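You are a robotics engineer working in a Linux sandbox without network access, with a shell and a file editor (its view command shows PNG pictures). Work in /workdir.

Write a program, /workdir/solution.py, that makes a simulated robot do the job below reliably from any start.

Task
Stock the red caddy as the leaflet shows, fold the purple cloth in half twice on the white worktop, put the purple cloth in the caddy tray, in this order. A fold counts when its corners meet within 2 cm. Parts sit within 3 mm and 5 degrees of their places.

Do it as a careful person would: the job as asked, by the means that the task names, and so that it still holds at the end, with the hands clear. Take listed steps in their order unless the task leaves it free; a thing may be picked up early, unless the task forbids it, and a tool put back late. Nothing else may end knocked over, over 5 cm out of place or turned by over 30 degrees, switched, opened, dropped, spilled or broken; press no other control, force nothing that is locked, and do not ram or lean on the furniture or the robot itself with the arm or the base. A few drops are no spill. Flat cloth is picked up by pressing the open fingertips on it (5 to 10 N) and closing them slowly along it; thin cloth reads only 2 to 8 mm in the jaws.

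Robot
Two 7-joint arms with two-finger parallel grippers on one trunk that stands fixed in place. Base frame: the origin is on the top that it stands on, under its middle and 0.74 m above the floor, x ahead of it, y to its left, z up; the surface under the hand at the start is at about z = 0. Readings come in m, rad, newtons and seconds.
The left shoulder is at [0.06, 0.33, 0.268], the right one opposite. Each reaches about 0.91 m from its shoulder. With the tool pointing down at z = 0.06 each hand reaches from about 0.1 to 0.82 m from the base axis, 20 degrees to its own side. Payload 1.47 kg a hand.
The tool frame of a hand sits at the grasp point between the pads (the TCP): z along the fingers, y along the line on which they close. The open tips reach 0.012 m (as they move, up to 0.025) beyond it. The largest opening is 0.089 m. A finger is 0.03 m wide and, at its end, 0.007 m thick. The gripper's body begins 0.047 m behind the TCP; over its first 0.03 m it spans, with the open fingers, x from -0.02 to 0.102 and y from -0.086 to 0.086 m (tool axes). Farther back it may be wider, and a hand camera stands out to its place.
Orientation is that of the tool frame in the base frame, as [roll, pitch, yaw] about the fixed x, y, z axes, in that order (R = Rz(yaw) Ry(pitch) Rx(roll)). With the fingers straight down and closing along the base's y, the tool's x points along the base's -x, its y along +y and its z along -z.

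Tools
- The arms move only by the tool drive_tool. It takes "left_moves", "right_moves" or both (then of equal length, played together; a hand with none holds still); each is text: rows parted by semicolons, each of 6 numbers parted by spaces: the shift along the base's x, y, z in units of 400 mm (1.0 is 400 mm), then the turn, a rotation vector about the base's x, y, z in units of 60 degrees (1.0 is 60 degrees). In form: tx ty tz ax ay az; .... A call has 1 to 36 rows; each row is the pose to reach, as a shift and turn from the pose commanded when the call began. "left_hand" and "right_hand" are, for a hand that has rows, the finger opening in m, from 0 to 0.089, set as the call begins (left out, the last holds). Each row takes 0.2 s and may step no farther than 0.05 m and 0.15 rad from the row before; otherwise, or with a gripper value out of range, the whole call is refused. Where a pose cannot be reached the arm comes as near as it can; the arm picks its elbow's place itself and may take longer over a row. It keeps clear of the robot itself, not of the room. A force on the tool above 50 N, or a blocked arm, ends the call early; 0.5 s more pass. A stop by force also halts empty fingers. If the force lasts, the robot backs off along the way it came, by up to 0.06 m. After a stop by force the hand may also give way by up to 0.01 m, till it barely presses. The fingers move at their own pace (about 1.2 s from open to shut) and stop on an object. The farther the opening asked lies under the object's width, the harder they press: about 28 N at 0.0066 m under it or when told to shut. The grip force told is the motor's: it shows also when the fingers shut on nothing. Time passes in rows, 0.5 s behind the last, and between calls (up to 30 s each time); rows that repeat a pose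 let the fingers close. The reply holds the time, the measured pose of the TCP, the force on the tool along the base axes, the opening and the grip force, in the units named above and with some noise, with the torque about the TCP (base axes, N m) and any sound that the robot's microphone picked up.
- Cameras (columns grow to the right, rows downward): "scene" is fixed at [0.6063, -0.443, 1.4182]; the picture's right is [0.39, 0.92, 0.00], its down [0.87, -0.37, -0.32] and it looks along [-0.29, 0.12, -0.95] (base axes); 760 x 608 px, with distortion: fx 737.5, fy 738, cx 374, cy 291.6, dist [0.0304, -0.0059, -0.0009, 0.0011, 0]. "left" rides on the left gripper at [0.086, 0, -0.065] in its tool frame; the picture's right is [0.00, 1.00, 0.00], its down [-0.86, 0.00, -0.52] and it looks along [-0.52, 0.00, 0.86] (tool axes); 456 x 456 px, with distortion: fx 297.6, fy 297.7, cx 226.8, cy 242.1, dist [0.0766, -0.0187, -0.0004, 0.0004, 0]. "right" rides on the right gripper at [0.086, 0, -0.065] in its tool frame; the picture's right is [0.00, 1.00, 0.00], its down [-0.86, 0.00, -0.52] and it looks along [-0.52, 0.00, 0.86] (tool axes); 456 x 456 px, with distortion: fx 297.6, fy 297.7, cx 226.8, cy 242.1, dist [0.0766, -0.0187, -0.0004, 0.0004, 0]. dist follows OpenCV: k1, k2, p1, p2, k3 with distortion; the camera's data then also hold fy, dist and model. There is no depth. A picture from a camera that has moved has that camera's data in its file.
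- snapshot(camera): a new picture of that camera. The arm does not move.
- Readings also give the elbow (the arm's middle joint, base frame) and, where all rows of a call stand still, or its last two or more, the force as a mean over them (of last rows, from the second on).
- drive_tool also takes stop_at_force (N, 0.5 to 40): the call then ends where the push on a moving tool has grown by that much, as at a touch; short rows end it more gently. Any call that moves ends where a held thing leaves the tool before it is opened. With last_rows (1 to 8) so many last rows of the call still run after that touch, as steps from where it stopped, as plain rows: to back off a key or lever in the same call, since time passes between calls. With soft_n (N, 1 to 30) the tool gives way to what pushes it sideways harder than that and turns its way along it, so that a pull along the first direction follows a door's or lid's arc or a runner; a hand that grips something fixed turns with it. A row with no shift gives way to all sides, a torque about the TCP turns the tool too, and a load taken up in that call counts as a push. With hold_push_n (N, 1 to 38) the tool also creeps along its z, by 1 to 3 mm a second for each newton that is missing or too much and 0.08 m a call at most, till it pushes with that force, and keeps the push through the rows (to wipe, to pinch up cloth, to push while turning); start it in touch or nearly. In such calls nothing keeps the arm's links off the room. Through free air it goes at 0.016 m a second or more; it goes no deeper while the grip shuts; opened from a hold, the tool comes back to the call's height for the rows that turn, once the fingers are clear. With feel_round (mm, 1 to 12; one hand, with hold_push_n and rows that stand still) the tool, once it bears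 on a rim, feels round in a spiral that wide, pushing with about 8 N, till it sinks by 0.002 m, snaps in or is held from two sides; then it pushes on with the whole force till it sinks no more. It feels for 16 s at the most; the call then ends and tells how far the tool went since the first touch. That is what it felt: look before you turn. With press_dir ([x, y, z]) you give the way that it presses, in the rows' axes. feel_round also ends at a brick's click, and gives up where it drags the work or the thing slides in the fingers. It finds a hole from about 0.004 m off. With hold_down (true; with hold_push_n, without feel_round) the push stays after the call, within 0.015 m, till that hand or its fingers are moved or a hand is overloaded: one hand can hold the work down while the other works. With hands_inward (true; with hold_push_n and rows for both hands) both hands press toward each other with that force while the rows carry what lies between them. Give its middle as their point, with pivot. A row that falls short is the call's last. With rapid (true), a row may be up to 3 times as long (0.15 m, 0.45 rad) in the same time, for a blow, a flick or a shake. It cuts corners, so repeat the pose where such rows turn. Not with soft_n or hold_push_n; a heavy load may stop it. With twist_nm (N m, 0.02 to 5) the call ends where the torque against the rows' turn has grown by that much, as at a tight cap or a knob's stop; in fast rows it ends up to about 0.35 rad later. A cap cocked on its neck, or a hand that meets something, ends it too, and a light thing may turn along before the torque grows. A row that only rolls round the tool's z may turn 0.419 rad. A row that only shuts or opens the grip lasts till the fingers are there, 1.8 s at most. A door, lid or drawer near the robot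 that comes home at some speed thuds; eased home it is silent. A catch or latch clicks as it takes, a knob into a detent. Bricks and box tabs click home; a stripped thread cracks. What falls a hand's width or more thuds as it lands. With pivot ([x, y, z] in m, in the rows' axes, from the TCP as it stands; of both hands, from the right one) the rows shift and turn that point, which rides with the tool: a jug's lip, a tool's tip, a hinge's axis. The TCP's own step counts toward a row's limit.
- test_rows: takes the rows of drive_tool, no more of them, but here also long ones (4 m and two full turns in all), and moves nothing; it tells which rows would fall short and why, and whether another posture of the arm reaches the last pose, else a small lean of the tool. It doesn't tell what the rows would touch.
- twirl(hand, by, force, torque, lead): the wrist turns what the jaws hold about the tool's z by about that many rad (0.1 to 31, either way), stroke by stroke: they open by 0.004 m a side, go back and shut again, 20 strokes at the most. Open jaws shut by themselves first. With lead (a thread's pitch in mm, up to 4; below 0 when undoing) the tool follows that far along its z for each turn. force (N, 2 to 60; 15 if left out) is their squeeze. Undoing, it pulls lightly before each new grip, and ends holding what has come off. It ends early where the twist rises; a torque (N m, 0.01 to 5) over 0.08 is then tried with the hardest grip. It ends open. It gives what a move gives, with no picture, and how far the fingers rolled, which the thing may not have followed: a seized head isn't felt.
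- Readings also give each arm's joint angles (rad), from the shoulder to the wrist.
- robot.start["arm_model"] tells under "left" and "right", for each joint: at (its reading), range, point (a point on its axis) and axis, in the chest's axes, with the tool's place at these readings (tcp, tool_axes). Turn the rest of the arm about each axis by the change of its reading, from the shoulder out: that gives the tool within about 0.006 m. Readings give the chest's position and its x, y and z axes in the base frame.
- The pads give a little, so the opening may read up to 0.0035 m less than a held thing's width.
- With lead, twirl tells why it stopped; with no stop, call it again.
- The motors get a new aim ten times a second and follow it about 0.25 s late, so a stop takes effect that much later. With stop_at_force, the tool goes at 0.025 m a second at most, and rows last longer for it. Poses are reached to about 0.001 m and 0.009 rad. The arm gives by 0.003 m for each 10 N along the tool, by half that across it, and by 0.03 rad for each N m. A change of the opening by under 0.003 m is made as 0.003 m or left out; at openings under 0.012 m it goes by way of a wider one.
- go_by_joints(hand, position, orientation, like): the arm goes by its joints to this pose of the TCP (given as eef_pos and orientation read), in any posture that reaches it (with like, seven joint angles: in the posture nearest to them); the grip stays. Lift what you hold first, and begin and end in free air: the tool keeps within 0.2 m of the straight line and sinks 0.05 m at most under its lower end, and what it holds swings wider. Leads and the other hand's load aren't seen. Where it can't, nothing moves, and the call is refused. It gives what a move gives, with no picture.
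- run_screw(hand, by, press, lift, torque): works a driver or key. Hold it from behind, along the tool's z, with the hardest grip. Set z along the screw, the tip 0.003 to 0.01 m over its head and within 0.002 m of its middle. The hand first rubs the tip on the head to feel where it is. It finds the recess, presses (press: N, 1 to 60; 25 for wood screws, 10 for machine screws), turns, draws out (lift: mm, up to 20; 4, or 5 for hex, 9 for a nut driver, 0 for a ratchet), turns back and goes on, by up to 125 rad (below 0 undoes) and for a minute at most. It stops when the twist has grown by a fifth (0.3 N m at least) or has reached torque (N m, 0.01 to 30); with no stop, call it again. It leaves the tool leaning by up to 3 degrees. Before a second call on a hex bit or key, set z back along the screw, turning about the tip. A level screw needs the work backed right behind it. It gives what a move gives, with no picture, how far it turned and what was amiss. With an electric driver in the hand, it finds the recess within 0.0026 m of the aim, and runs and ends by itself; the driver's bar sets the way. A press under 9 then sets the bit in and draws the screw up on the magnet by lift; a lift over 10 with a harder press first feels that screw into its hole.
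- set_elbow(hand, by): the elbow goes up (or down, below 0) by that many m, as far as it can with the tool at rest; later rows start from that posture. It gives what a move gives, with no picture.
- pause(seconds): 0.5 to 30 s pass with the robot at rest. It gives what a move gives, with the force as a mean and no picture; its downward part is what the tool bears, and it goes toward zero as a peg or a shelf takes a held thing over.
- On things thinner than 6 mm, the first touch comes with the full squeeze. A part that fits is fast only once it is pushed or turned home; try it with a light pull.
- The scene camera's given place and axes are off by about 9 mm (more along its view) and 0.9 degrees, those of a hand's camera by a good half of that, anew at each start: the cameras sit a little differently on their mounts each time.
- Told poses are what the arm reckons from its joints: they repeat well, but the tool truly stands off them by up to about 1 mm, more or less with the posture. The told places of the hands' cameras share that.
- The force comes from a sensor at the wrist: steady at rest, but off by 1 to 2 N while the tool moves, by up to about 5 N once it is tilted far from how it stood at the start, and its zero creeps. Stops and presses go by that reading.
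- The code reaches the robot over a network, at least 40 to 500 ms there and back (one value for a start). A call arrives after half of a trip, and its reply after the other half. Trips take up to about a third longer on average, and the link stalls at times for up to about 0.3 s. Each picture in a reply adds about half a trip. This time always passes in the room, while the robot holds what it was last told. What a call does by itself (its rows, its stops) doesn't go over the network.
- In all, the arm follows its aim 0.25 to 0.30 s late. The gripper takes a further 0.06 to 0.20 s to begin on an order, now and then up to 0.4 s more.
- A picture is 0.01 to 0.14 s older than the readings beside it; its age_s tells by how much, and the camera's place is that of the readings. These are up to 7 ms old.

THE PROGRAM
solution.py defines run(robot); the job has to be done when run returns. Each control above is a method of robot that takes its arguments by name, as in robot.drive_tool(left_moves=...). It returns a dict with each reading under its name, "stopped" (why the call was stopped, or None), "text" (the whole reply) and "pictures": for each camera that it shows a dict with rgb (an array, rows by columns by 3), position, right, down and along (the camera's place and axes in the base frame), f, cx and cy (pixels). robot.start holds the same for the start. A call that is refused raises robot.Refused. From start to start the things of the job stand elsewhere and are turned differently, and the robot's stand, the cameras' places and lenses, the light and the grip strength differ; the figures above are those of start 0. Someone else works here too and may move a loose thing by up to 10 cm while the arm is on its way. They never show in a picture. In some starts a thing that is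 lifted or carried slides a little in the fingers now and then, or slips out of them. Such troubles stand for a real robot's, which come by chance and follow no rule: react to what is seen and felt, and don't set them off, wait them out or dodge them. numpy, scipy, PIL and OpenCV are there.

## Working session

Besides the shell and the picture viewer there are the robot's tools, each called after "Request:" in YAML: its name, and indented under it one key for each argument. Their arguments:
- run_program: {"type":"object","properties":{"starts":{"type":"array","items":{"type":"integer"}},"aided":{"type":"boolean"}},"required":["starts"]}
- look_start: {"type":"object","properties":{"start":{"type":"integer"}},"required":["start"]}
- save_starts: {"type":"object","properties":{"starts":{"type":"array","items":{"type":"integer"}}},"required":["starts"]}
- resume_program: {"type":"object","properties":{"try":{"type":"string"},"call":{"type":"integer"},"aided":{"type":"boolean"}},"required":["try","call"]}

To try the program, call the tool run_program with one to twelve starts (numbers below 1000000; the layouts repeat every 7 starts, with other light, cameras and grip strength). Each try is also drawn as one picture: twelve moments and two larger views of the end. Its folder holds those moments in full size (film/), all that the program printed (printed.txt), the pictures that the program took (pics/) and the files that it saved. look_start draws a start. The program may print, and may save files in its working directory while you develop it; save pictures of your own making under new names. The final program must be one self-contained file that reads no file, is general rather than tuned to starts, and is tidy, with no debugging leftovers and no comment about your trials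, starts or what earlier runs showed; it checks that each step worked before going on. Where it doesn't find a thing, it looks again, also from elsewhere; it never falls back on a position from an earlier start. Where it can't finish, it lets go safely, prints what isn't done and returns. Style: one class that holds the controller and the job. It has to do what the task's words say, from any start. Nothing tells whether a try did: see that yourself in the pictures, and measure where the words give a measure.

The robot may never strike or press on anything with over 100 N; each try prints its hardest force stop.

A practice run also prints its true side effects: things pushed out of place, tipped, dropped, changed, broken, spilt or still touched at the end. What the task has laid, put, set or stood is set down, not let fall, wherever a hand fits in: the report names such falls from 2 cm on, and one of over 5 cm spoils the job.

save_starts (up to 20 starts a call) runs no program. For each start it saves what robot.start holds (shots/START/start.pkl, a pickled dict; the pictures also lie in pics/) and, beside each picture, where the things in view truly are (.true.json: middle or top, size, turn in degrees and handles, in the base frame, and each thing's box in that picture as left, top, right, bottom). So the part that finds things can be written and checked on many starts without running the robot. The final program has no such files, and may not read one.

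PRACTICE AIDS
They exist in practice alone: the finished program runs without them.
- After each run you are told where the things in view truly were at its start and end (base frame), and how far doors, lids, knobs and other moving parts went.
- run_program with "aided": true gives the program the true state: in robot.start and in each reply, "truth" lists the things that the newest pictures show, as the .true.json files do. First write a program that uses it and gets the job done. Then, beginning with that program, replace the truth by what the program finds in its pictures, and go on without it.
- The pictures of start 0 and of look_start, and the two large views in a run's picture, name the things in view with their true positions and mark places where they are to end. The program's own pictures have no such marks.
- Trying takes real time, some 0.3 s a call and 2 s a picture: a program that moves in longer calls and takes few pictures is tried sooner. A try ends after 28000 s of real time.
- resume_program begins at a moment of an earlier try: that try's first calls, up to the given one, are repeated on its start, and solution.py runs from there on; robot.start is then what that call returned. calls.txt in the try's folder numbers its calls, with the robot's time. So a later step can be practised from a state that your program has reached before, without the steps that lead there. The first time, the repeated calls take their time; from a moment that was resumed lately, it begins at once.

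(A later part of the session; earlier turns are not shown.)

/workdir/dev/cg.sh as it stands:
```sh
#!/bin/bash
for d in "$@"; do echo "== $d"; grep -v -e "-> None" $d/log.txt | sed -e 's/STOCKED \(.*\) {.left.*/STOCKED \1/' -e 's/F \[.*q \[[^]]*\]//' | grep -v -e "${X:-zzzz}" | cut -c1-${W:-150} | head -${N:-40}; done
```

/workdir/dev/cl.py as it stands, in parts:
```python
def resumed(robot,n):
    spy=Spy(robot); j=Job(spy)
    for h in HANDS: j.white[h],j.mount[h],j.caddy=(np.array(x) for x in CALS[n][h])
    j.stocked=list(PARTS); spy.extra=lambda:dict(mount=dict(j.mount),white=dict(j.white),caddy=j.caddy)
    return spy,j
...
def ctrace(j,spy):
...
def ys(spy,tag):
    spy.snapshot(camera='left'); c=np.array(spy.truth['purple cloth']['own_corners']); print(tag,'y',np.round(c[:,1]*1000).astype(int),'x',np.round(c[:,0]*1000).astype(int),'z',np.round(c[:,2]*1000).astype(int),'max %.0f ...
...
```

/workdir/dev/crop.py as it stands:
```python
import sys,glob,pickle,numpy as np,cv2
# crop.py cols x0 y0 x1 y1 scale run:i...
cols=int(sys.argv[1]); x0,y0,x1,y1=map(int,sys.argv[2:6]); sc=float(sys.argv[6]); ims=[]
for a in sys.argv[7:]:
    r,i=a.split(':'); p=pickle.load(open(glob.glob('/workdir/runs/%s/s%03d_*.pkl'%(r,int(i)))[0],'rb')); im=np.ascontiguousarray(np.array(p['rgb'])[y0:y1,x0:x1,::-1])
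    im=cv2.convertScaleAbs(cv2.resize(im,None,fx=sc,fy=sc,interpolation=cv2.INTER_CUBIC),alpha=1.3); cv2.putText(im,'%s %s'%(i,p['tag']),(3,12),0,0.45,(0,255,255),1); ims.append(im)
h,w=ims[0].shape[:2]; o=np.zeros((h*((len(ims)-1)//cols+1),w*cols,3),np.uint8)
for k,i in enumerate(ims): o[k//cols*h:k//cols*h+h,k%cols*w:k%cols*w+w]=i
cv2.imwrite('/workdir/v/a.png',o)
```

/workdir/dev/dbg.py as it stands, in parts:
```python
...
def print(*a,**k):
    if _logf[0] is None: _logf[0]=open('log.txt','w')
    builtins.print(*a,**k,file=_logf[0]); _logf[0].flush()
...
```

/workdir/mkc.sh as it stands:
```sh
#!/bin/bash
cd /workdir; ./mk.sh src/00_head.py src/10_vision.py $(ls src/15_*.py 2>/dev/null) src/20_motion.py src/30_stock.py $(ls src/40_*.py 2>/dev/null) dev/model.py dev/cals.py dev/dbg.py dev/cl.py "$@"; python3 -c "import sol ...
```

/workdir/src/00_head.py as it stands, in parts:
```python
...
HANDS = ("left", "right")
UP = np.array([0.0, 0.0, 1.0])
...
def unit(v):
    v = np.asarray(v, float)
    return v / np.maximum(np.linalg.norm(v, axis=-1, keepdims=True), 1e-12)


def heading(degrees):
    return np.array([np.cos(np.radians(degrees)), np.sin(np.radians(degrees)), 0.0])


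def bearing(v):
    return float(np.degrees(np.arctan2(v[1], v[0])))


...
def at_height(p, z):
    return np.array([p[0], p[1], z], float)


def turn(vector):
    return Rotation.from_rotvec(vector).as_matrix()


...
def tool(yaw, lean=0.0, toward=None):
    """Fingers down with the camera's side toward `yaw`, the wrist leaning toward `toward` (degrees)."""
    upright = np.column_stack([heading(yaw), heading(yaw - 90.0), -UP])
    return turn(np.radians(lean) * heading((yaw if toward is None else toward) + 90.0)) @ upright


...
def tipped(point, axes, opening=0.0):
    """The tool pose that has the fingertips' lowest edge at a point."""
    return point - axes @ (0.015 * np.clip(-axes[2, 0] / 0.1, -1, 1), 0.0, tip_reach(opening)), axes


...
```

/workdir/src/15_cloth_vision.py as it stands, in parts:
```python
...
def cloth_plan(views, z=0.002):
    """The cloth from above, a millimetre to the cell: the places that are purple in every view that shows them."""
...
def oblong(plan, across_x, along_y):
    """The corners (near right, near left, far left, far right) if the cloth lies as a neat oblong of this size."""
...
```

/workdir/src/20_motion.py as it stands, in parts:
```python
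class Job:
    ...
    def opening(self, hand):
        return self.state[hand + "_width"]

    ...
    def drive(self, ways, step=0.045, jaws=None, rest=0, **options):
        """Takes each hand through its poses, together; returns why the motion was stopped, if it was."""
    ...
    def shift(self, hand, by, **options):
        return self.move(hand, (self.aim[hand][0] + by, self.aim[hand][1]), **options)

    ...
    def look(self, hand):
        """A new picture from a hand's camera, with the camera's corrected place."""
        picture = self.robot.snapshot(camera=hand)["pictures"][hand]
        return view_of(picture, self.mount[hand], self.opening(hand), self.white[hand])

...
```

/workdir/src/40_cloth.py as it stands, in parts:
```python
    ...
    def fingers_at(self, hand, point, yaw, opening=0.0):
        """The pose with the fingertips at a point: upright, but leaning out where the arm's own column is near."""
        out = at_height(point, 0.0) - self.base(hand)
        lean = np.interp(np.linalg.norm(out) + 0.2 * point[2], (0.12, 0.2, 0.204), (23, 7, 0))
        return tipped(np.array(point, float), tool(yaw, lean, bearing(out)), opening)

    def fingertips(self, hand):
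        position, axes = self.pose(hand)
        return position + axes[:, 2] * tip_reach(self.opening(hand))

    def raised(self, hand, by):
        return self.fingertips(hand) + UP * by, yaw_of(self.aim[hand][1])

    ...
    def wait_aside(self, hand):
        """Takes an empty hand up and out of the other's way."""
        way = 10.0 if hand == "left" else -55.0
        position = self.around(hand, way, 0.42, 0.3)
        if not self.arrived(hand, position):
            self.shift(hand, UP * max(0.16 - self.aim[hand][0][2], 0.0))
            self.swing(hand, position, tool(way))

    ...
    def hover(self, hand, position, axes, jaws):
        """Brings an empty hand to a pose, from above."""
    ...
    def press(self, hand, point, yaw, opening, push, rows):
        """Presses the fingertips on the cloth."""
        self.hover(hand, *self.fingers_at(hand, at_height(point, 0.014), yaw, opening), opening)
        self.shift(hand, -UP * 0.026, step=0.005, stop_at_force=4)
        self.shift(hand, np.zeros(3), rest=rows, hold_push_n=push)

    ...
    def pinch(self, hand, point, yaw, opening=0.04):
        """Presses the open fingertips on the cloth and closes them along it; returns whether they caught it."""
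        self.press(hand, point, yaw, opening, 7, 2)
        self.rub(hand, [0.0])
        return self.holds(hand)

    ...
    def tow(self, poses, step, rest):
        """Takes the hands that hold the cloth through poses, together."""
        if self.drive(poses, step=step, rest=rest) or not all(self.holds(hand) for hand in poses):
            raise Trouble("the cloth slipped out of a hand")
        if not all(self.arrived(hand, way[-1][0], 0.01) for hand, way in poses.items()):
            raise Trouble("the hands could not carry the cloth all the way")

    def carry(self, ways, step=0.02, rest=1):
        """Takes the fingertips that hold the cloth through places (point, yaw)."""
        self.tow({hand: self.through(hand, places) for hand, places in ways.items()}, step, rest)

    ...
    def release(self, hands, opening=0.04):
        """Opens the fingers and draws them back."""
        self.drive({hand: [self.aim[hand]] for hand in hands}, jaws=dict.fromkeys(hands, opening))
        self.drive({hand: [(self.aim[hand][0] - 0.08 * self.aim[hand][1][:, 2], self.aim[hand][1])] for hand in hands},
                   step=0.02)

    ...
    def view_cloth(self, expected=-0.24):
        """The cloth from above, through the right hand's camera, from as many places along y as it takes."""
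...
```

```bash
cd /workdir; for d in runs/060_*; do echo "== $d"; awk '/fold_first/{f=1} f||/STOCKED|Trying|GAVE|Giving/' $d/log.txt | grep -v -e "-> None" | sed -e 's/STOCKED \(.*\) {.left.*/STOCKED \1/' | cut -c1-135 | head -16; done
```

```text
== runs/060_start60
STOCKED 248.4 real 185
[433 s36] view [[393,-395,2],[397,-83,5],[400,-77,6],[394,-392,4]] sides [313 158 313 156] stray 4 gaps [  4   7 318]
     pinch left [ 386 -235    3] yaw -1 w 0.0029
     pinch left [ 385 -236    3] yaw -1 w 0.0036
     pinch right [ 254 -231    2] yaw 179 w 0.005
  [504.2] fold_second drive_tool left [ 0.3704 -0.3525  0.1935] w 0.0029 F [0.0, 0.3, -0.5] q [0.98 0.71 0.16 1.32 0.21 0.66 0.96] SHOR
  [504.2] fold_second drive_tool right [ 0.2383 -0.3498  0.1936] w 0.0047 F [-0.1, -0.6, -0.3] q [ 1.45 -1.96 -0.7   2.78 -0.85  2.22 -
      ["right hand out of reach, approached as far as the arm can: row 7 (row 7: the arm would meet the robot's body; short by 0.016 m 
[504] fold_second TROUBLE the hands could not carry the cloth all the way
Trying again: the hands could not carry the cloth all the way
  [516.7] lay_alone drive_tool right [ 0.2934 -0.1668  0.4159] w 0.0047 F [0.0, -0.9, 0.2] q [ 3.06 -1.53 -0.32  1.81 -0.86  2.72 -3.07
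      ['right hand out of reach, approached as far as the arm can: row 19 (row 19: joint 1, 7 at its end (1 is at the shoulder); short 
[517] lay_alone TROUBLE the hands could not carry the cloth all the way
  [519.1] put_down drive_tool right [ 0.2927 -0.1666  0.2744] w 0.0047 F [-0.1, -0.3, -0.2] q [ 3.03 -2.   -0.38  2.26 -1.    2.74 -3.0
      ["right hand out of reach, approached as far as the arm can: row 8 (row 8: the arm would meet the robot's body; short by 0.015 m 
[529 s37] view [[241,-136,1],[258,-183,1],[257,-73,1],[288,-124,1]] sides [110  86 150 168] stray 24 gaps [ 49  50 110]
== runs/060_start61
Trying again: the crayon does not show in its socket
Trying again: the crayon was not found
Trying again: the crayon was not found
Trying again: the crayon was not found
Trying again: the crayon was not found
Trying again: the crayon was not found
Trying again: the crayon was not found
Trying again: the crayon was not found
Trying again: the crayon was not found
Giving up: the crayon could not be stocked. Not done: stock the caddy; fold the cloth twice and put it in the tray.
== runs/060_start62
STOCKED 242.0 real 196
[423 s36] view [[393,-395,1],[398,-85,6],[398,-80,8],[394,-390,2]] sides [312 156 314 159] stray 3 gaps [  5   5 315]
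     pinch left [ 387 -237    2] yaw -1 w 0.0029
     pinch left [ 387 -236    5] yaw -2 w 0.0043
     pinch right [ 256 -230    2] yaw 179 w 0.0076
  [484.4] fold_second drive_tool left [ 0.3754 -0.3195  0.1962] w 0.0029 F [-0.6, 0.3, -0.2] q [1.   0.68 0.11 1.29 0.14 0.85 0.99] SHO
  [484.4] fold_second drive_tool right [ 0.2414 -0.318   0.1946] w 0.004 F [0.3, -0.3, 0.5] q [ 0.36 -1.17 -0.24  2.92 -0.22  1.4  -2.8
      ["right hand out of reach, approached as far as the arm can: row 5 (row 5: the arm would meet the robot's body; short by 0.01 m a
[484] fold_second TROUBLE the hands could not carry the cloth all the way
Trying again: the hands could not carry the cloth all the way
[516 s38] view [[360,-385,6],[323,-432,1],[320,-459,1],[264,-405,1]] sides [147 221 144 141] stray 29 gaps [27 60 98]
GAVE UP spread after fold
real 718
== runs/060_start63
STOCKED 230.0 real 199
[401 s37] view [[393,-395,2],[397,-83,5],[397,-79,7],[392,-391,3]] sides [312 157 315 158] stray 3 gaps [  4   4 316]
     pinch left [ 385 -237    3] yaw -2 w 0.0044
     pinch right [ 254 -230    2] yaw 178 w 0.0037
  [438.5] fold_second drive_tool left [ 0.3726 -0.336   0.1937] w 0.0027 F [-0.4, 0.3, 0.6] q [0.99 0.7  0.14 1.3  0.17 0.76 0.97] SHOR
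  [438.5] fold_second drive_tool right [ 0.2406 -0.3297  0.1944] w 0.0037 F [0.2, -0.1, -0.3] q [ 1.45 -1.88 -0.73  2.8  -0.83  2.13 -1
      ["right hand out of reach, approached as far as the arm can: row 6 (row 6: the arm would meet the robot's body; short by 0.017 m 
[438] fold_second TROUBLE the hands could not carry the cloth all the way
Trying again: the hands could not carry the cloth all the way
[468 s39] view [[276,-431,3],[292,-480,1],[256,-441,1],[222,-420,1]] sides [113 129 153 146] stray 12 gaps [22 40 92]
GAVE UP spread after fold
real 657
== runs/060_start64
STOCKED 230.7 real 190
[404 s36] view [[394,-393,1],[401,-84,5],[399,-81,14],[396,-389,2]] sides [315 158 312 157] stray 4 gaps [  5  10 312]
     pinch left [ 387 -236    3] yaw -2 w 0.0029
     pinch left [ 387 -236    3] yaw -2 w 0.004
     pinch right [ 256 -229    2] yaw 178 w 0.0036
  [467.1] fold_second drive_tool left [ 0.3696 -0.3448  0.1846] w 0.0036 F [-0.6, -0.4, -0.3] q [0.96 0.68 0.18 1.4  0.23 0.6  0.92] SH
  [467.1] fold_second drive_tool right [ 0.2369 -0.363   0.1901] w 0.0036 F [1.1, -0.4, -0.1] q [ 1.28 -1.9  -0.74  2.8  -0.84  2.14 -2
      ["right hand out of reach, approached as far as the arm can: row 1 (row 1: the arm would meet the robot's body; short by 0.007 m 
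[467] fold_second TROUBLE the hands could not carry the cloth all the way
Trying again: the hands could not carry the cloth all the way
  [479.3] lay_alone drive_tool right [ 0.2911 -0.1691  0.4173] w 0.0036 F [-0.5, -0.2, -0.1] q [ 3.06 -1.53 -0.31  1.81 -0.85  2.72 -3.
      ['right hand out of reach, approached as far as the arm can: row 20 (row 20: joint 1, 7 at its end (1 is at the shoulder); short 
[479] lay_alone TROUBLE the hands could not carry the cloth all the way
  [481.5] put_down drive_tool right [ 0.2909 -0.1692  0.2763] w 0.0036 F [-1.9, -1.1, 0.2] q [ 3.03 -2.   -0.37  2.26 -0.98  2.74 -3.06
      ["right hand out of reach, approached as far as the arm can: row 8 (row 8: the arm would meet the robot's body; short by 0.016 m 
[491 s37] view [[302,-94,1],[292,-119,1],[248,-138,1],[284,-92,2]] sides [173 158 137 156] stray 11 gaps [18 27 70]
== runs/060_start65
STOCKED 246.5 real 203
[435 s36] view [[392,-396,1],[393,-81,5],[395,-78,7],[395,-390,2]] sides [311 158 318 158] stray 4 gaps [  4   7 318]
     pinch left [ 386 -235    2] yaw -1 w 0.0029
     pinch left [ 385 -236    2] yaw -1 w 0.0029
     pinch left [ 386 -236    2] yaw -1 w 0.0029
     pinch right [ 254 -232    2] yaw 179 w 0.004
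  [536.1] fold_second drive_tool left [ 0.3728 -0.3358  0.1943] w 0.0029 F [1.1, 0.3, -0.5] q [0.99 0.7  0.14 1.3  0.18 0.77 0.97] SHOR
  [536.1] fold_second drive_tool right [ 0.2405 -0.3296  0.1943] w 0.004 F [-0.4, 0.2, -0.7] q [ 1.46 -1.88 -0.72  2.8  -0.83  2.13 -1.
      ["right hand out of reach, approached as far as the arm can: row 6 (row 6: the arm would meet the robot's body; short by 0.017 m 
[536] fold_second TROUBLE the hands could not carry the cloth all the way
Trying again: the hands could not carry the cloth all the way
[567 s38] view [[236,-402,4],[307,-465,1],[273,-441,1],[194,-417,1]] sides [155 146 161 162] stray 24 gaps [ 42  45 123]
GAVE UP spread after fold
real 915
== runs/060_start66
STOCKED 233.8 real 193
[410 s37] view [[394,-393,1],[397,-82,5],[399,-78,7],[395,-389,2]] sides [311 156 316 158] stray 4 gaps [  4   5 315]
     pinch left [ 386 -234    2] yaw -1 w 0.0026
     pinch left [ 386 -234    3] yaw -1 w 0.0035
     pinch left [ 387 -233    3] yaw -1 w 0.0102
     pinch right [ 256 -228    2] yaw 179 w 0.0064
  [487.2] fold_second drive_tool left [ 0.3696 -0.346   0.1857] w 0.0102 F [-1.9, 0.3, 0.5] q [0.96 0.69 0.18 1.39 0.23 0.61 0.92] SHOR
  [487.2] fold_second drive_tool right [ 0.2369 -0.363   0.1888] w 0.0029 F [2.7, 0.8, -0.3] q [ 1.26 -1.89 -0.74  2.8  -0.85  2.13 -2.
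      ["right hand out of reach, approached as far as the arm can: row 1 (row 1: the arm would meet the robot's body; short by 0.006 m 
[487] fold_second TROUBLE the hands could not carry the cloth all the way
Trying again: the hands could not carry the cloth all the way
  [499.9] lay_alone drive_tool right [ 0.2916 -0.1693  0.4171] w 0.0029 F [0.7, 0.9, -0.2] q [ 3.06 -1.53 -0.31  1.81 -0.85  2.72 -3.06
      ['right hand out of reach, approached as far as the arm can: row 20 (row 20: joint 1, 7 at its end (1 is at the shoulder); short 
[500] lay_alone TROUBLE the hands could not carry the cloth all the way
  [502.1] put_down drive_tool right [ 0.2915 -0.1692  0.2763] w 0.0029 F [0.7, 0.4, -0.3] q [ 3.01 -1.99 -0.38  2.26 -0.99  2.73 -3.07]
      ["right hand out of reach, approached as far as the arm can: row 8 (row 8: the arm would meet the robot's body; short by 0.016 m 
== runs/060_start67
STOCKED 260.3 real 212
[453 s36] view [[394,-394,2],[396,-81,5],[398,-75,6],[396,-388,2]] sides [312 153 316 158] stray 4 gaps [  6   6 319]
     pinch left [ 387 -234    3] yaw -1 w 0.0028
     pinch left [ 387 -235    3] yaw -1 w 0.0031
     pinch left [ 386 -235    3] yaw -1 w 0.0031
     pinch right [ 257 -231    1] yaw 179 w 0.0019
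  [552.2] fold_second drive_tool left [ 0.3704 -0.345   0.1846] w 0.0028 F [-1.0, -0.3, -0.5] q [0.96 0.69 0.18 1.39 0.24 0.6  0.91] SH
  [552.2] fold_second drive_tool right [ 0.2383 -0.3613  0.1889] w 0.0019 F [0.7, 0.1, 0.2] q [ 1.15 -1.79 -0.75  2.82 -0.82  2.02 -2.2
      ["right hand out of reach, approached as far as the arm can: row 1 (row 1: the arm would meet the robot's body; short by 0.004 m 
[552] fold_second TROUBLE the hands could not carry the cloth all the way
Trying again: the hands could not carry the cloth all the way
  [565.2] lay_alone drive_tool right [ 0.2924 -0.1689  0.4171] w 0.0019 F [0.1, 0.3, -0.1] q [ 3.06 -1.53 -0.31  1.81 -0.85  2.72 -3.06
      ['right hand out of reach, approached as far as the arm can: row 19 (row 19: joint 1, 7 at its end (1 is at the shoulder); short 
[565] lay_alone TROUBLE the hands could not carry the cloth all the way
  [567.6] put_down drive_tool right [ 0.292  -0.1692  0.2779] w 0.0019 F [0.0, -0.1, 0.0] q [ 3.03 -1.99 -0.37  2.25 -0.98  2.74 -3.06]
      ["right hand out of reach, approached as far as the arm can: row 8 (row 8: the arm would meet the robot's body; short by 0.017 m 
```

```bash
cd /workdir && for s in 60 62 63 64 65 66 67; do grep STOCKED runs/060_start$s/log.txt | sed -e "s/.*real [0-9]* /CALS[$s]=/" >> dev/cals.py; t=$(grep -E "^\[[0-9]+ s3[67]\] view" runs/060_start$s/log.txt | head -1 | sed -e 's/\[\([0-9]*\) .*/\1/'); echo -n "$s: "; awk -v t=$t '$2>t-1.5 && $2<t+1.5 && /snapshot/' runs/060_start$s/calls.txt; done
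cat > dev/c17.py <<'EOF'
def run(robot):
    spy,j=resumed(robot,START); spy.limit=900
    plan=cloth_plan([j.look('right')]); c=oblong(plan,(0.148,0.168),(0.3,0.325)); ys(spy,'strip')
    left,right=c[2:].mean(0)+heading(90)*DY,c[:2].mean(0)+heading(90)*DY; way=unit(left-right); h='left'; z=np.zeros(3)
    j.wait_aside('right')
    j.press(h,left-INSET*way,bearing(way)+SKEW,WS[0],PUSH,2); spy.snapshot(camera=h)
    log=[]
    for k,w in enumerate(WS[1:]):
        j.shift(h,z,jaws=w,rest=REST if w else 5,hold_push_n=PUSH); log.append((round(j.opening(h)*1000,1),j.state['left_ft_force'][2]))
        if k in PICS: spy.tag='%.3f'%w; spy.snapshot(camera=h)
    print(log); print(j.fingertips(h))
    j.shift(h,UP*0.05,step=0.018,rest=2); ys(spy,'lifted w %.4f'%j.opening(h))
EOF
cat > dev/t17.sh <<'EOF'
#!/bin/bash
cd /workdir; echo "START=65; DY=0; INSET=0.013; SKEW=0; PUSH=7; REST=0; PICS=(0,1,2,4); $1" > dev/p17.py; ./mkc.sh dev/p17.py dev/c17.py
EOF
chmod +x dev/t17.sh; dev/t17.sh "WS=[0.07,0.066,0.062,0.056,0.05,0.043,0.036,0.028,0.02,0.012,0]"
```

```text
60: 206 433.5 s snapshot
62: 207 423.5 s snapshot
63: 168 313.7 s snapshot
64: 206 404.4 s snapshot
65: 207 435.3 s snapshot
66: 172 322.1 s snapshot
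67: 205 453.3 s snapshot
```

Request:
resume_program:
  try: "060_start65"
  call: 207
  aided: true

```text
start 65: the program ran to its end; ended at 469 s after 26 calls; force stops 0; side effects: wiping cloth is still touched; picture: runs/061_start65/film.png
truly, at the start (base frame, m): cleaner can middle [0.177, -0.435, 0.067], turned 121.0 degrees; dye can middle [0.081, -0.662, 0.067], turned 121.0 degrees; developer can middle [0.086, -0.477, 0.067], turned 155.0 degrees; pocket lamp middle [0.163, -0.543, 0.052], turned 89.0 degrees; marking crayon middle [0.228, -0.609, 0.043], turned 125.0 degrees; purple cloth middle [0.227, -0.266, 0.019], its own corners [[0.198, -0.319, 0.001], [0.143, -0.22, 0.001], [0.334, -0.243, 0.001], [0.223, -0.389, 0.002]], 28% lying open; white worktop top [0.044, -0.24, 0.0], turned 90.0 degrees; caddy tray top [0.255, 0.095, 0.004], turned 90.0 degrees; clipboard middle [-0.148, -0.73, 0.009], turned 94.0 degrees; red caddy middle [0.217, 0.095, 0.021], turned 90.0 degrees
truly, at the end (base frame, m): cleaner can middle [0.109, -0.002, 0.071], turned 159.0 degrees; dye can middle [0.108, 0.057, 0.071], turned -68.0 degrees; developer can middle [0.107, 0.157, 0.071], turned -66.0 degrees; pocket lamp middle [0.108, 0.108, 0.056], turned -124.0 degrees; marking crayon middle [0.108, 0.205, 0.047], turned 109.0 degrees; purple cloth middle [0.335, -0.234, 0.016], its own corners [[0.421, -0.35, 0.001], [0.42, -0.126, 0.005], [0.423, -0.122, 0.007], [0.424, -0.34, 0.002]], 42% lying open; white worktop top [0.044, -0.24, 0.0], turned 90.0 degrees; caddy tray top [0.255, 0.095, 0.004], turned 90.0 degrees; red caddy middle [0.217, 0.095, 0.021], turned 90.0 degrees
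```

```bash
cd /workdir; N=30 W=220 dev/cg.sh runs/061_*; python3 dev/crop.py 3 90 250 370 400 1.8 061_start65:{2,3,4,5,6,7}
```

```text
== runs/061_start65
strip y [-396  -81  -78 -390] x [392 393 395 395] z [1 5 7 2] max 318
[(66.8, 7.1), (62.8, 8.1), (55.6, 7.5), (50.4, 8.0), (42.4, 8.3), (36.0, 8.1), (26.4, 8.1), (20.0, 7.1), (14.0, 7.3), (11.2, 7.0)]
[ 0.3855 -0.2364  0.0026]
lifted w 0.0100 y [-350 -126 -122 -340] x [421 420 423 424] z [1 5 7 2] max 228
```

View /workdir/v/a.png

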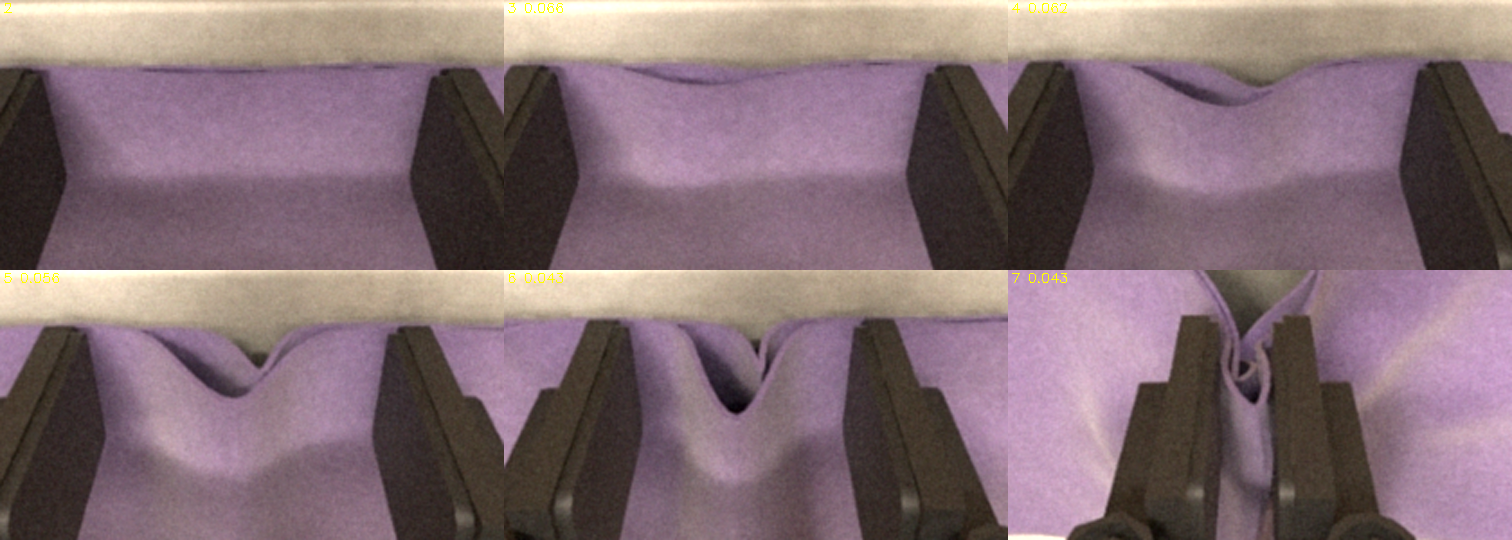

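```bash
cd /workdir && cat > dev/c17.py <<'EOF'
def run(robot):
    spy,j=resumed(robot,START); spy.limit=900
    plan=cloth_plan([j.look('right')]); c=oblong(plan,(0.148,0.168),(0.3,0.325)); ys(spy,'strip')
    left,right=c[2:].mean(0)+heading(90)*DY,c[:2].mean(0); way=unit(left-right); h='left'; z=np.zeros(3)
    j.wait_aside('right')
    j.press(h,left-INSET*way,bearing(way)+SKEW,WS[0],PUSH,2)
    j.press('right',right+0.013*way,bearing(-way),WS[0],PUSH,2); spy.snapshot(camera=h)
    log=[]
    for k,w in enumerate(WS[1:]):
        j.drive({h:[j.aim[h]] for h in HANDS},jaws=dict.fromkeys(HANDS,w),rest=REST if w else 5,hold_push_n=PUSH); log.append([(round(j.opening(h)*1000,1),j.state[h+'_ft_force'][2]) for h in HANDS])
        if k in PICS: spy.tag='%.3f'%w; spy.snapshot(camera=h)
    print(log[::2],log[-1]); print(j.fingertips(h),j.fingertips('right'),spy.last['time_s'])
    j.carry({h:[j.raised(h,0.16)] for h in HANDS},0.018,rest=2); ys(spy,'lifted w %.4f %.4f'%(j.opening('left'),j.opening('right')))
    span=j.span()
    poses = {hand: [] for hand in HANDS}
    for x, y, z, lean, ahead in WAY:
        point = np.array([x, y, z])
        poses["left"].append(tipped(point, tool(0, lean, 90)))
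        poses["right"].append(j.fingers_at("right", point - span * heading(ahead), 180))
    j.tow({hand: way[:1] for hand, way in poses.items()}, 0.02, 4); ys(spy,'hang')
    j.tow({hand: way[1:] for hand, way in poses.items()}, 0.012, 2); ys(spy,'down w %.4f %.4f'%(j.opening('left'),j.opening('right')))
    j.release(HANDS, 0.022); ys(spy,'released')
    ctrace(j,spy); j.wait_aside('left'); j.view_cloth()
EOF
cat > dev/t17.sh <<'EOF'
#!/bin/bash
cd /workdir; echo "START=65; DY=0.002; INSET=0.013; SKEW=0; PUSH=8; REST=0; PICS=(0,1,3); WAY=((0.382,-0.36, 0.16, 30, 0), (0.382,-0.33, 0.12, 35, 0), (0.38,-0.28, 0.075, 42, 0), (0.375,-0.24, 0.042, 42, 2), (0.371,-0.21, 0.024, 42, 4.3), (0.366,-0.175, 0.012, 42, 7.5)); $1" > dev/p17.py; ./mkc.sh dev/p17.py dev/c17.py
EOF
dev/t17.sh "WS=[0.06,0.055,0.05,0.044,0.036,0.026,0.014,0]"
```

```text
(no output)
```

Request:
resume_program:
  try: "060_start65"
  call: 207
  aided: true

```text
start 65: the program ran to its end; ended at 502 s after 39 calls; force stops 0; side effects: none; picture: runs/062_start65/film.png
truly, at the start (base frame, m): cleaner can middle [0.177, -0.435, 0.067], turned 121.0 degrees; dye can middle [0.081, -0.662, 0.067], turned 121.0 degrees; developer can middle [0.086, -0.477, 0.067], turned 155.0 degrees; pocket lamp middle [0.163, -0.543, 0.052], turned 89.0 degrees; marking crayon middle [0.228, -0.609, 0.043], turned 125.0 degrees; purple cloth middle [0.227, -0.266, 0.019], its own corners [[0.198, -0.319, 0.001], [0.143, -0.22, 0.001], [0.334, -0.243, 0.001], [0.223, -0.389, 0.002]], 28% lying open; white worktop top [0.044, -0.24, 0.0], turned 90.0 degrees; caddy tray top [0.255, 0.095, 0.004], turned 90.0 degrees; clipboard middle [-0.148, -0.73, 0.009], turned 94.0 degrees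; red caddy middle [0.217, 0.095, 0.021], turned 90.0 degrees
truly, at the end (base frame, m): cleaner can middle [0.109, -0.002, 0.071], turned 159.0 degrees; dye can middle [0.108, 0.057, 0.071], turned -68.0 degrees; developer can middle [0.107, 0.157, 0.071], turned -66.0 degrees; marking crayon middle [0.108, 0.205, 0.047], turned 109.0 degrees; purple cloth middle [0.307, -0.238, 0.004], its own corners [[0.385, -0.319, 0.004], [0.383, -0.303, 0.001], [0.388, -0.296, 0.001], [0.394, -0.3, 0.008]], 27% lying open; white worktop top [0.044, -0.24, 0.0], turned 90.0 degrees; red caddy middle [0.217, 0.095, 0.021], turned 90.0 degrees
```

```bash
cd /workdir; N=30 W=220 dev/cg.sh runs/062_*; python3 dev/crop.py 3 90 250 370 400 1.5 062_start65:{3,4,5,6,7,8}
```

```text
== runs/062_start65
strip y [-396  -81  -78 -390] x [392 393 395 395] z [1 5 7 2] max 318
[[(55.6, 8.8), (55.6, 7.4)], [(44.5, 9.0), (43.9, 7.5)], [(25.6, 8.5), (25.2, 7.1)], [(4.0, 7.9), (3.6, 8.6)]] [(4.0, 7.9), (3.6, 8.6)]
[ 0.3861 -0.235   0.002 ] [ 0.2548 -0.2306  0.0014] 475.8
lifted w 0.0040 0.0036 y [-237 -228 -228 -235] x [385 387 393 393] z [12 28 31 31] max 22
hang y [-370 -360 -359 -368] x [382 380 385 392] z [13 26 26 34] max 23
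down w 0.0040 0.0036 y [-319 -304 -296 -301] x [384 382 387 394] z [5 1 1 7] max 24
released y [-319 -303 -296 -300] x [385 383 388 394] z [4 1 1 8] max 23
[502 s10] view [[385,-319,4],[383,-303,1],[388,-296,1],[394,-300,8]] sides [160 158 173 163] stray 10 gaps [ 9 10 23]
```

View /workdir/v/a.png

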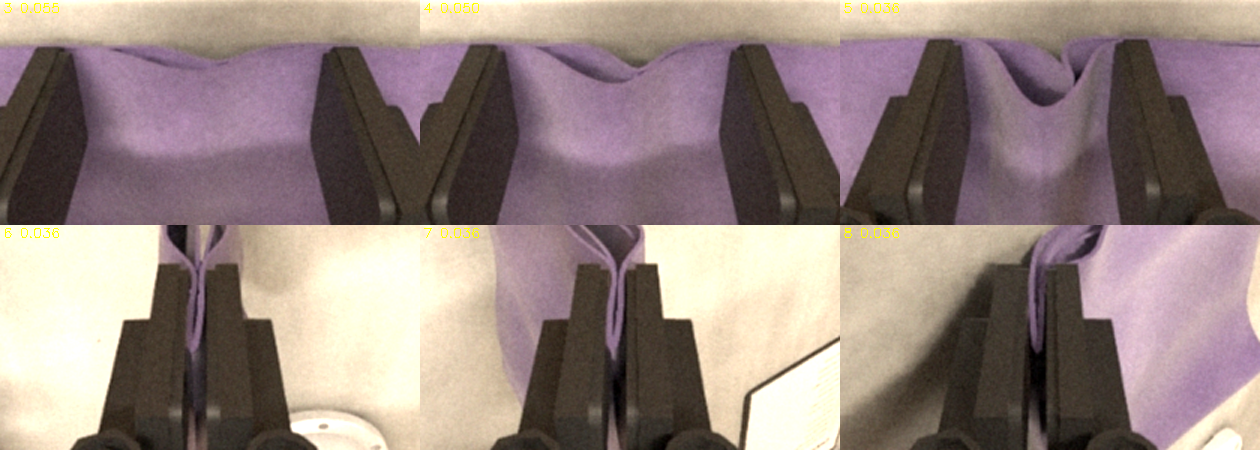

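```bash
cd /workdir && cat > dev/c17.py <<'EOF'
def run(robot):
    spy,j=resumed(robot,START); spy.limit=900
    plan=cloth_plan([j.look('right')]); c=oblong(plan,(0.148,0.168),(0.3,0.325)); ys(spy,'strip')
    left,right=c[2:].mean(0),c[:2].mean(0); way=unit(left-right); along=np.cross(UP,way); h='left'; z=np.zeros(3)
    j.wait_aside('right')
    R=tool(bearing(way)+YAW,LEAN,bearing(way))
    j.hover(h,*tipped(at_height(left-INSET*way-B*along,0.014),R,WS[0]),WS[0])
    j.shift(h, -UP * 0.026, step=0.005, stop_at_force=4); j.shift(h, z, rest=2, hold_push_n=PUSH); spy.snapshot(camera=h); print(j.fingertips(h),j.state['left_ft_torque'])
    for k,w in enumerate(WS[1:]):
        j.shift(h,z,jaws=w,rest=REST if w else 5,hold_push_n=PUSH)
        if k in PICS: spy.tag='%.3f'%w; spy.snapshot(camera=h)
    ys(spy,'L pinched %.4f'%j.opening(h))
    j.pinch('right',right+0.013*way,bearing(-way))
    j.tow({h:[(j.aim[h][0]+UP*0.17,j.aim[h][1])] for h in HANDS},0.018,2); ys(spy,'lifted w %.4f %.4f'%(j.opening('left'),j.opening('right'))); spy.snapshot(camera='right')
    v=j.fingertips('left')-j.fingertips('right'); v[2]=0; print(v)
    poses = {hand: [] for hand in HANDS}
    for x, y, z, ahead in WAY:
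        point = np.array([x, y, z])
        poses["left"].append(tipped(point, tool(YAW+ahead)))
        poses["right"].append(j.fingers_at("right", point - turn(UP*np.radians(ahead-bearing(way)))@v, 180+ahead))
    j.tow({hand: way[:1] for hand, way in poses.items()}, 0.02, 4); ys(spy,'hang')
    j.tow({hand: way[1:-1] for hand, way in poses.items()}, 0.012, 2); ys(spy,'nearly')
    j.tow({hand: way[-1:] for hand, way in poses.items()}, 0.012, 2); ys(spy,'down w %.4f %.4f'%(j.opening('left'),j.opening('right')))
    j.release(HANDS, 0.03); ys(spy,'released')
    ctrace(j,spy); j.wait_aside('left'); j.view_cloth()
EOF
cat > dev/t17.sh <<'EOF'
#!/bin/bash
cd /workdir; echo "START=65; B=0.02; YAW=90; LEAN=3; INSET=0.015; PUSH=7; REST=0; PICS=(0,1); WS=[0.04,0.03,0.02,0]; WAY=((0.38,-0.29, 0.165, 0), (0.38,-0.26, 0.12, 0), (0.379,-0.21, 0.075, 0), (0.376,-0.17, 0.042, 1), (0.373,-0.14, 0.024, 2), (0.37,-0.11, 0.012, 4)); $1" > dev/p17.py; ./mkc.sh dev/p17.py dev/c17.py
EOF
dev/t17.sh ""
```

```text
(no output)
```

Request:
resume_program:
  try: "060_start65"
  call: 207
  aided: true

```text
start 65: the program crashed; ended at 459 s after 18 calls; force stops 0; side effects: wiping cloth is still touched; picture: runs/063_start65/film.png
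truly, at the start (base frame, m): cleaner can middle [0.177, -0.435, 0.067], turned 121.0 degrees; dye can middle [0.081, -0.662, 0.067], turned 121.0 degrees; developer can middle [0.086, -0.477, 0.067], turned 155.0 degrees; pocket lamp middle [0.163, -0.543, 0.052], turned 89.0 degrees; marking crayon middle [0.228, -0.609, 0.043], turned 125.0 degrees; purple cloth middle [0.227, -0.266, 0.019], its own corners [[0.198, -0.319, 0.001], [0.143, -0.22, 0.001], [0.334, -0.243, 0.001], [0.223, -0.389, 0.002]], 28% lying open; white worktop top [0.044, -0.24, 0.0], turned 90.0 degrees; caddy tray top [0.255, 0.095, 0.004], turned 90.0 degrees; clipboard middle [-0.148, -0.73, 0.009], turned 94.0 degrees; red caddy middle [0.217, 0.095, 0.021], turned 90.0 degrees
truly, at the end (base frame, m): cleaner can middle [0.109, -0.002, 0.071], turned 159.0 degrees; dye can middle [0.108, 0.057, 0.071], turned -68.0 degrees; developer can middle [0.107, 0.157, 0.071], turned -66.0 degrees; pocket lamp middle [0.108, 0.108, 0.056], turned -124.0 degrees; marking crayon middle [0.108, 0.205, 0.047], turned 109.0 degrees; purple cloth middle [0.33, -0.237, 0.003], its own corners [[0.402, -0.395, 0.001], [0.4, -0.086, 0.005], [0.403, -0.083, 0.007], [0.405, -0.388, 0.002]], 48% lying open; white worktop top [0.044, -0.24, 0.0], turned 90.0 degrees; caddy tray top [0.255, 0.095, 0.004], turned 90.0 degrees; red caddy middle [0.217, 0.095, 0.021], turned 90.0 degrees
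Traceback (most recent call last):
  File "solution.py", line 1834, in run
    j.pinch('right',right+0.013*way,bearing(-way))
    ~~~~~~~^^^^^^^^^^^^^^^^^^^^^^^^^^^^^^^^^^^^^^^
  File "solution.py", line 1351, in pinch
    self.press(hand, point, yaw, opening, 7, 2)
    ~~~~~~~~~~^^^^^^^^^^^^^^^^^^^^^^^^^^^^^^^^^
  File "solution.py", line 1340, in press
    self.hover(hand, *self.fingers_at(hand, at_height(point, 0.014), yaw, opening), opening)
    ~~~~~~~~~~^^^^^^^^^^^^^^^^^^^^^^^^^^^^^^^^^^^^^^^^^^^^^^^^^^^^^^^^^^^^^^^^^^^^^^^^^^^^^^
  File "solution.py", line 1332, in hover
    raise Trouble(f"the {hand} hand can't get over the cloth")
<run_path>.Trouble: the right hand can't get over the cloth
```

```bash
cd /workdir; N=30 W=220 dev/cg.sh runs/063_*; python3 dev/crop.py 4 60 150 400 420 1.1 063_start65:{2,3,4,5,6,7,9,10,11,12}
```

```text
== runs/063_start65
strip y [-396  -81  -78 -390] x [392 393 395 395] z [1 5 7 2] max 318
[ 0.3828 -0.2544  0.0017] [0.11, -0.03, 0.03]
L pinched 0.0056 y [-395  -86  -83 -388] x [402 400 403 405] z [1 5 7 2] max 312
  REFUSED go_by_joints it found no way there; nothing movedTraceback (most recent call last):
  File "/workdir/dev/crop.py", line 5, in <module>
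    r,i=a.split(':'); p=pickle.load(open(glob.glob('/workdir/runs/%s/s%03d_*.pkl'%(r,int(i)))[0],'rb')); im=np.ascontiguousarray(np.array(p['rgb'])[y0:y1,x0:x1,::-1])
                                         ~~~~~~~~~~~~~~~~~~~~~~~~~~~~~~~~~~~~~~~~~~~~~~~~~~~~^^^
IndexError: list index out of range
```

View /workdir/v/a.png

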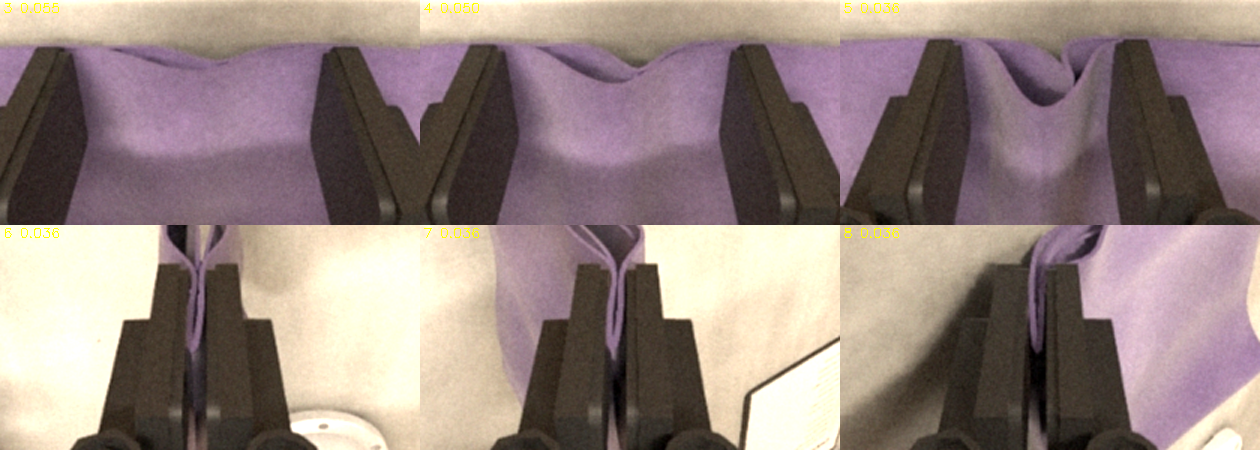

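```bash
cd /workdir && python3 dev/crop.py 4 110 200 350 420 1.6 063_start65:{2,3,4,5}
```

```text
(no output)
```

View /workdir/v/a.png

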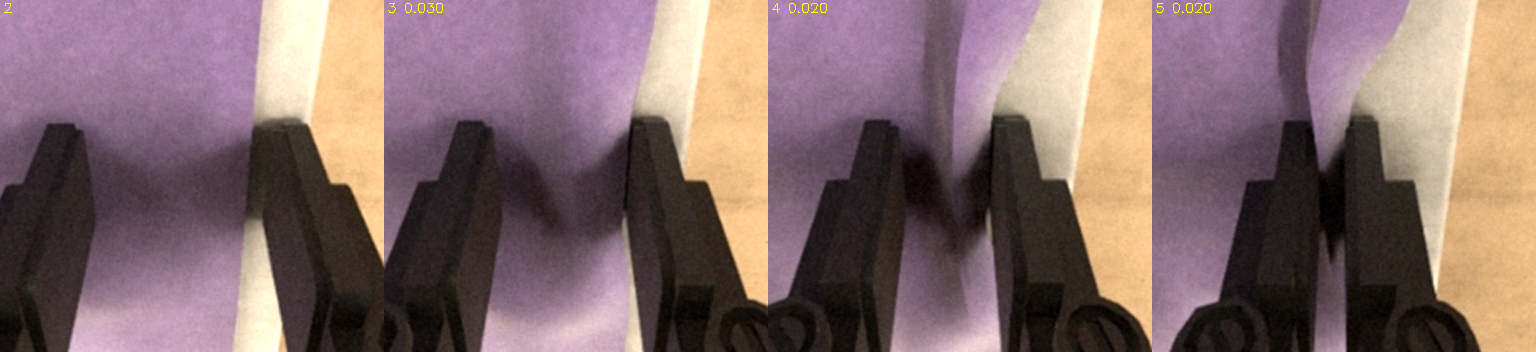

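```bash
cd /workdir && cat > dev/c18.py <<'EOF'
def run(robot):
    spy,j=resumed(robot,START); spy.limit=900
    plan=cloth_plan([j.look('right')]); c=oblong(plan,(0.148,0.168),(0.3,0.325)); ys(spy,'strip')
    left,right=c[2:].mean(0)+heading(90)*DY,c[:2].mean(0); way=unit(left-right); h='left'; z=np.zeros(3)
    j.wait_aside('right')
    j.hover(h,*tipped(at_height(left-INSET*way,0.014),tool(bearing(way)+SKEW,LEAN),WS[0]),WS[0])
    j.shift(h, -UP * 0.026, step=0.005, stop_at_force=4); j.shift(h, z, rest=4, hold_push_n=PUSH)
    hs=HANDS if BOTH else ('left',)
    if BOTH: j.press('right',right+0.013*way,bearing(-way),WS[0],PUSH,4)
    spy.snapshot(camera=h); print('z',j.fingertips(h)[2])
    log=[]
    for k,w in enumerate(WS[1:]):
        j.drive({h:[j.aim[h]] for h in hs},jaws=dict.fromkeys(hs,w),rest=REST if w else 5,hold_push_n=PUSH); log.append([(round(j.opening(h)*1000,1),j.state[h+'_ft_force'][2]) for h in hs])
        if k in PICS: spy.tag='%.3f'%w; spy.snapshot(camera=h)
    print(log[0],log[-1]); ys(spy,'pinched')
    if not BOTH: j.pinch('right',right+0.013*way,bearing(-way))
    j.carry({h:[j.raised(h,0.165)] for h in HANDS},0.018,rest=2); ys(spy,'lifted w %.4f %.4f'%(j.opening('left'),j.opening('right')))
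    if not LAND: return
    span=j.span()
    poses = {hand: [] for hand in HANDS}
    for x, y, z, lean, ahead in WAY:
        point = np.array([x, y, z])
        poses["left"].append(tipped(point, tool(0, lean, 90)))
        poses["right"].append(j.fingers_at("right", point - span * heading(ahead), 180))
    j.tow({hand: way[:1] for hand, way in poses.items()}, 0.02, 4); ys(spy,'hang')
    j.tow({hand: way[1:] for hand, way in poses.items()}, 0.012, 2); ys(spy,'down w %.4f %.4f'%(j.opening('left'),j.opening('right')))
    j.release(HANDS, 0.022); ys(spy,'released')
    ctrace(j,spy); j.wait_aside('left'); j.view_cloth()
EOF
cat > dev/t18.sh <<'EOF'
#!/bin/bash
cd /workdir; echo "START=65; BOTH=1; LAND=0; LEAN=0; DY=0.002; INSET=0.013; SKEW=0; PUSH=8; REST=0; PICS=(0,1,3); WS=[0.06,0.055,0.05,0.044,0.036,0.026,0.014,0]; WAY=((0.382,-0.36, 0.16, 30, 0), (0.382,-0.33, 0.12, 35, 0), (0.38,-0.28, 0.075, 42, 0), (0.375,-0.24, 0.042, 42, 2), (0.371,-0.21, 0.024, 42, 4.3), (0.366,-0.175, 0.012, 42, 7.5)); $1" > dev/p17.py; ./mkc.sh dev/p17.py dev/c18.py
EOF
chmod +x dev/t18.sh; dev/t18.sh "PUSH=17"
```

```text
(no output)
```

Request:
resume_program:
  try: "060_start65"
  call: 207
  aided: true

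```text
start 65: the program ran to its end; ended at 491 s after 28 calls; force stops 0; side effects: wiping cloth is still touched; picture: runs/064_start65/film.png
truly, at the start (base frame, m): cleaner can middle [0.177, -0.435, 0.067], turned 121.0 degrees; dye can middle [0.081, -0.662, 0.067], turned 121.0 degrees; developer can middle [0.086, -0.477, 0.067], turned 155.0 degrees; pocket lamp middle [0.163, -0.543, 0.052], turned 89.0 degrees; marking crayon middle [0.228, -0.609, 0.043], turned 125.0 degrees; purple cloth middle [0.227, -0.266, 0.019], its own corners [[0.198, -0.319, 0.001], [0.143, -0.22, 0.001], [0.334, -0.243, 0.001], [0.223, -0.389, 0.002]], 28% lying open; white worktop top [0.044, -0.24, 0.0], turned 90.0 degrees; caddy tray top [0.255, 0.095, 0.004], turned 90.0 degrees; clipboard middle [-0.148, -0.73, 0.009], turned 94.0 degrees; red caddy middle [0.217, 0.095, 0.021], turned 90.0 degrees
truly, at the end (base frame, m): cleaner can middle [0.109, -0.002, 0.071], turned 159.0 degrees; dye can middle [0.108, 0.057, 0.071], turned -68.0 degrees; developer can middle [0.107, 0.157, 0.071], turned -66.0 degrees; pocket lamp middle [0.108, 0.108, 0.056], turned -124.0 degrees; marking crayon middle [0.108, 0.205, 0.047], turned 109.0 degrees; purple cloth middle [0.323, -0.233, 0.103], its own corners [[0.387, -0.238, 0.014], [0.39, -0.23, 0.032], [0.397, -0.228, 0.033], [0.397, -0.237, 0.032]], 6% lying open; white worktop top [0.044, -0.24, 0.0], turned 90.0 degrees; caddy tray top [0.255, 0.095, 0.004], turned 90.0 degrees; red caddy middle [0.217, 0.095, 0.021], turned 90.0 degrees; leaflet middle [-0.165, -0.213, 0.133], turned 87.0 degrees
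```

```bash
cd /workdir && dev/t18.sh "PUSH=3.5"
```

```text
(no output)
```

Request:
resume_program:
  try: "060_start65"
  call: 207
  aided: true

```text
start 65: the program ran to its end; ended at 483 s after 28 calls; force stops 0; side effects: wiping cloth is still touched; picture: runs/065_start65/film.png
truly, at the start (base frame, m): cleaner can middle [0.177, -0.435, 0.067], turned 121.0 degrees; dye can middle [0.081, -0.662, 0.067], turned 121.0 degrees; developer can middle [0.086, -0.477, 0.067], turned 155.0 degrees; pocket lamp middle [0.163, -0.543, 0.052], turned 89.0 degrees; marking crayon middle [0.228, -0.609, 0.043], turned 125.0 degrees; purple cloth middle [0.227, -0.266, 0.019], its own corners [[0.198, -0.319, 0.001], [0.143, -0.22, 0.001], [0.334, -0.243, 0.001], [0.223, -0.389, 0.002]], 28% lying open; white worktop top [0.044, -0.24, 0.0], turned 90.0 degrees; caddy tray top [0.255, 0.095, 0.004], turned 90.0 degrees; clipboard middle [-0.148, -0.73, 0.009], turned 94.0 degrees; red caddy middle [0.217, 0.095, 0.021], turned 90.0 degrees
truly, at the end (base frame, m): cleaner can middle [0.109, -0.002, 0.071], turned 159.0 degrees; dye can middle [0.108, 0.057, 0.071], turned -68.0 degrees; developer can middle [0.107, 0.157, 0.071], turned -66.0 degrees; pocket lamp middle [0.108, 0.108, 0.056], turned -124.0 degrees; marking crayon middle [0.108, 0.205, 0.047], turned 109.0 degrees; purple cloth middle [0.32, -0.236, 0.107], its own corners [[0.385, -0.238, 0.019], [0.391, -0.231, 0.035], [0.396, -0.229, 0.037], [0.386, -0.239, 0.036]], 7% lying open; white worktop top [0.044, -0.24, 0.0], turned 90.0 degrees; caddy tray top [0.255, 0.095, 0.004], turned 90.0 degrees; red caddy middle [0.217, 0.095, 0.021], turned 90.0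 degrees; leaflet middle [-0.165, -0.213, 0.133], turned 87.0 degrees
```

```bash
cd /workdir; N=30 W=220 dev/cg.sh runs/06[45]_*; python3 dev/crop.py 4 90 250 370 400 1.3 06{4,5}_start65:{3,4,5,6}
```

```text
== runs/064_start65
strip y [-396  -81  -78 -390] x [392 393 395 395] z [1 5 7 2] max 318
z 0.0036499769329168263
[(56.4, 15.7), (56.8, 14.4)] [(4.4, 20.3), (3.6, 4.7)]
pinched y [-378 -113 -110 -369] x [386 405 407 392] z [1 5 7 2] max 269
lifted w 0.0044 0.0036 y [-241 -232 -229 -239] x [387 391 397 397] z [14 32 33 32] max 25
== runs/065_start65
strip y [-396  -81  -78 -390] x [392 393 395 395] z [1 5 7 2] max 318
z 0.003850370181721935
[(54.9, 4.3), (54.3, 2.9)] [(4.8, 3.5), (4.4, 3.0)]
pinched y [-371 -107 -104 -362] x [392 396 398 394] z [1 6 8 3] max 267
lifted w 0.0048 0.0044 y [-237 -229 -228 -237] x [385 391 396 386] z [19 35 37 37] max 23
```

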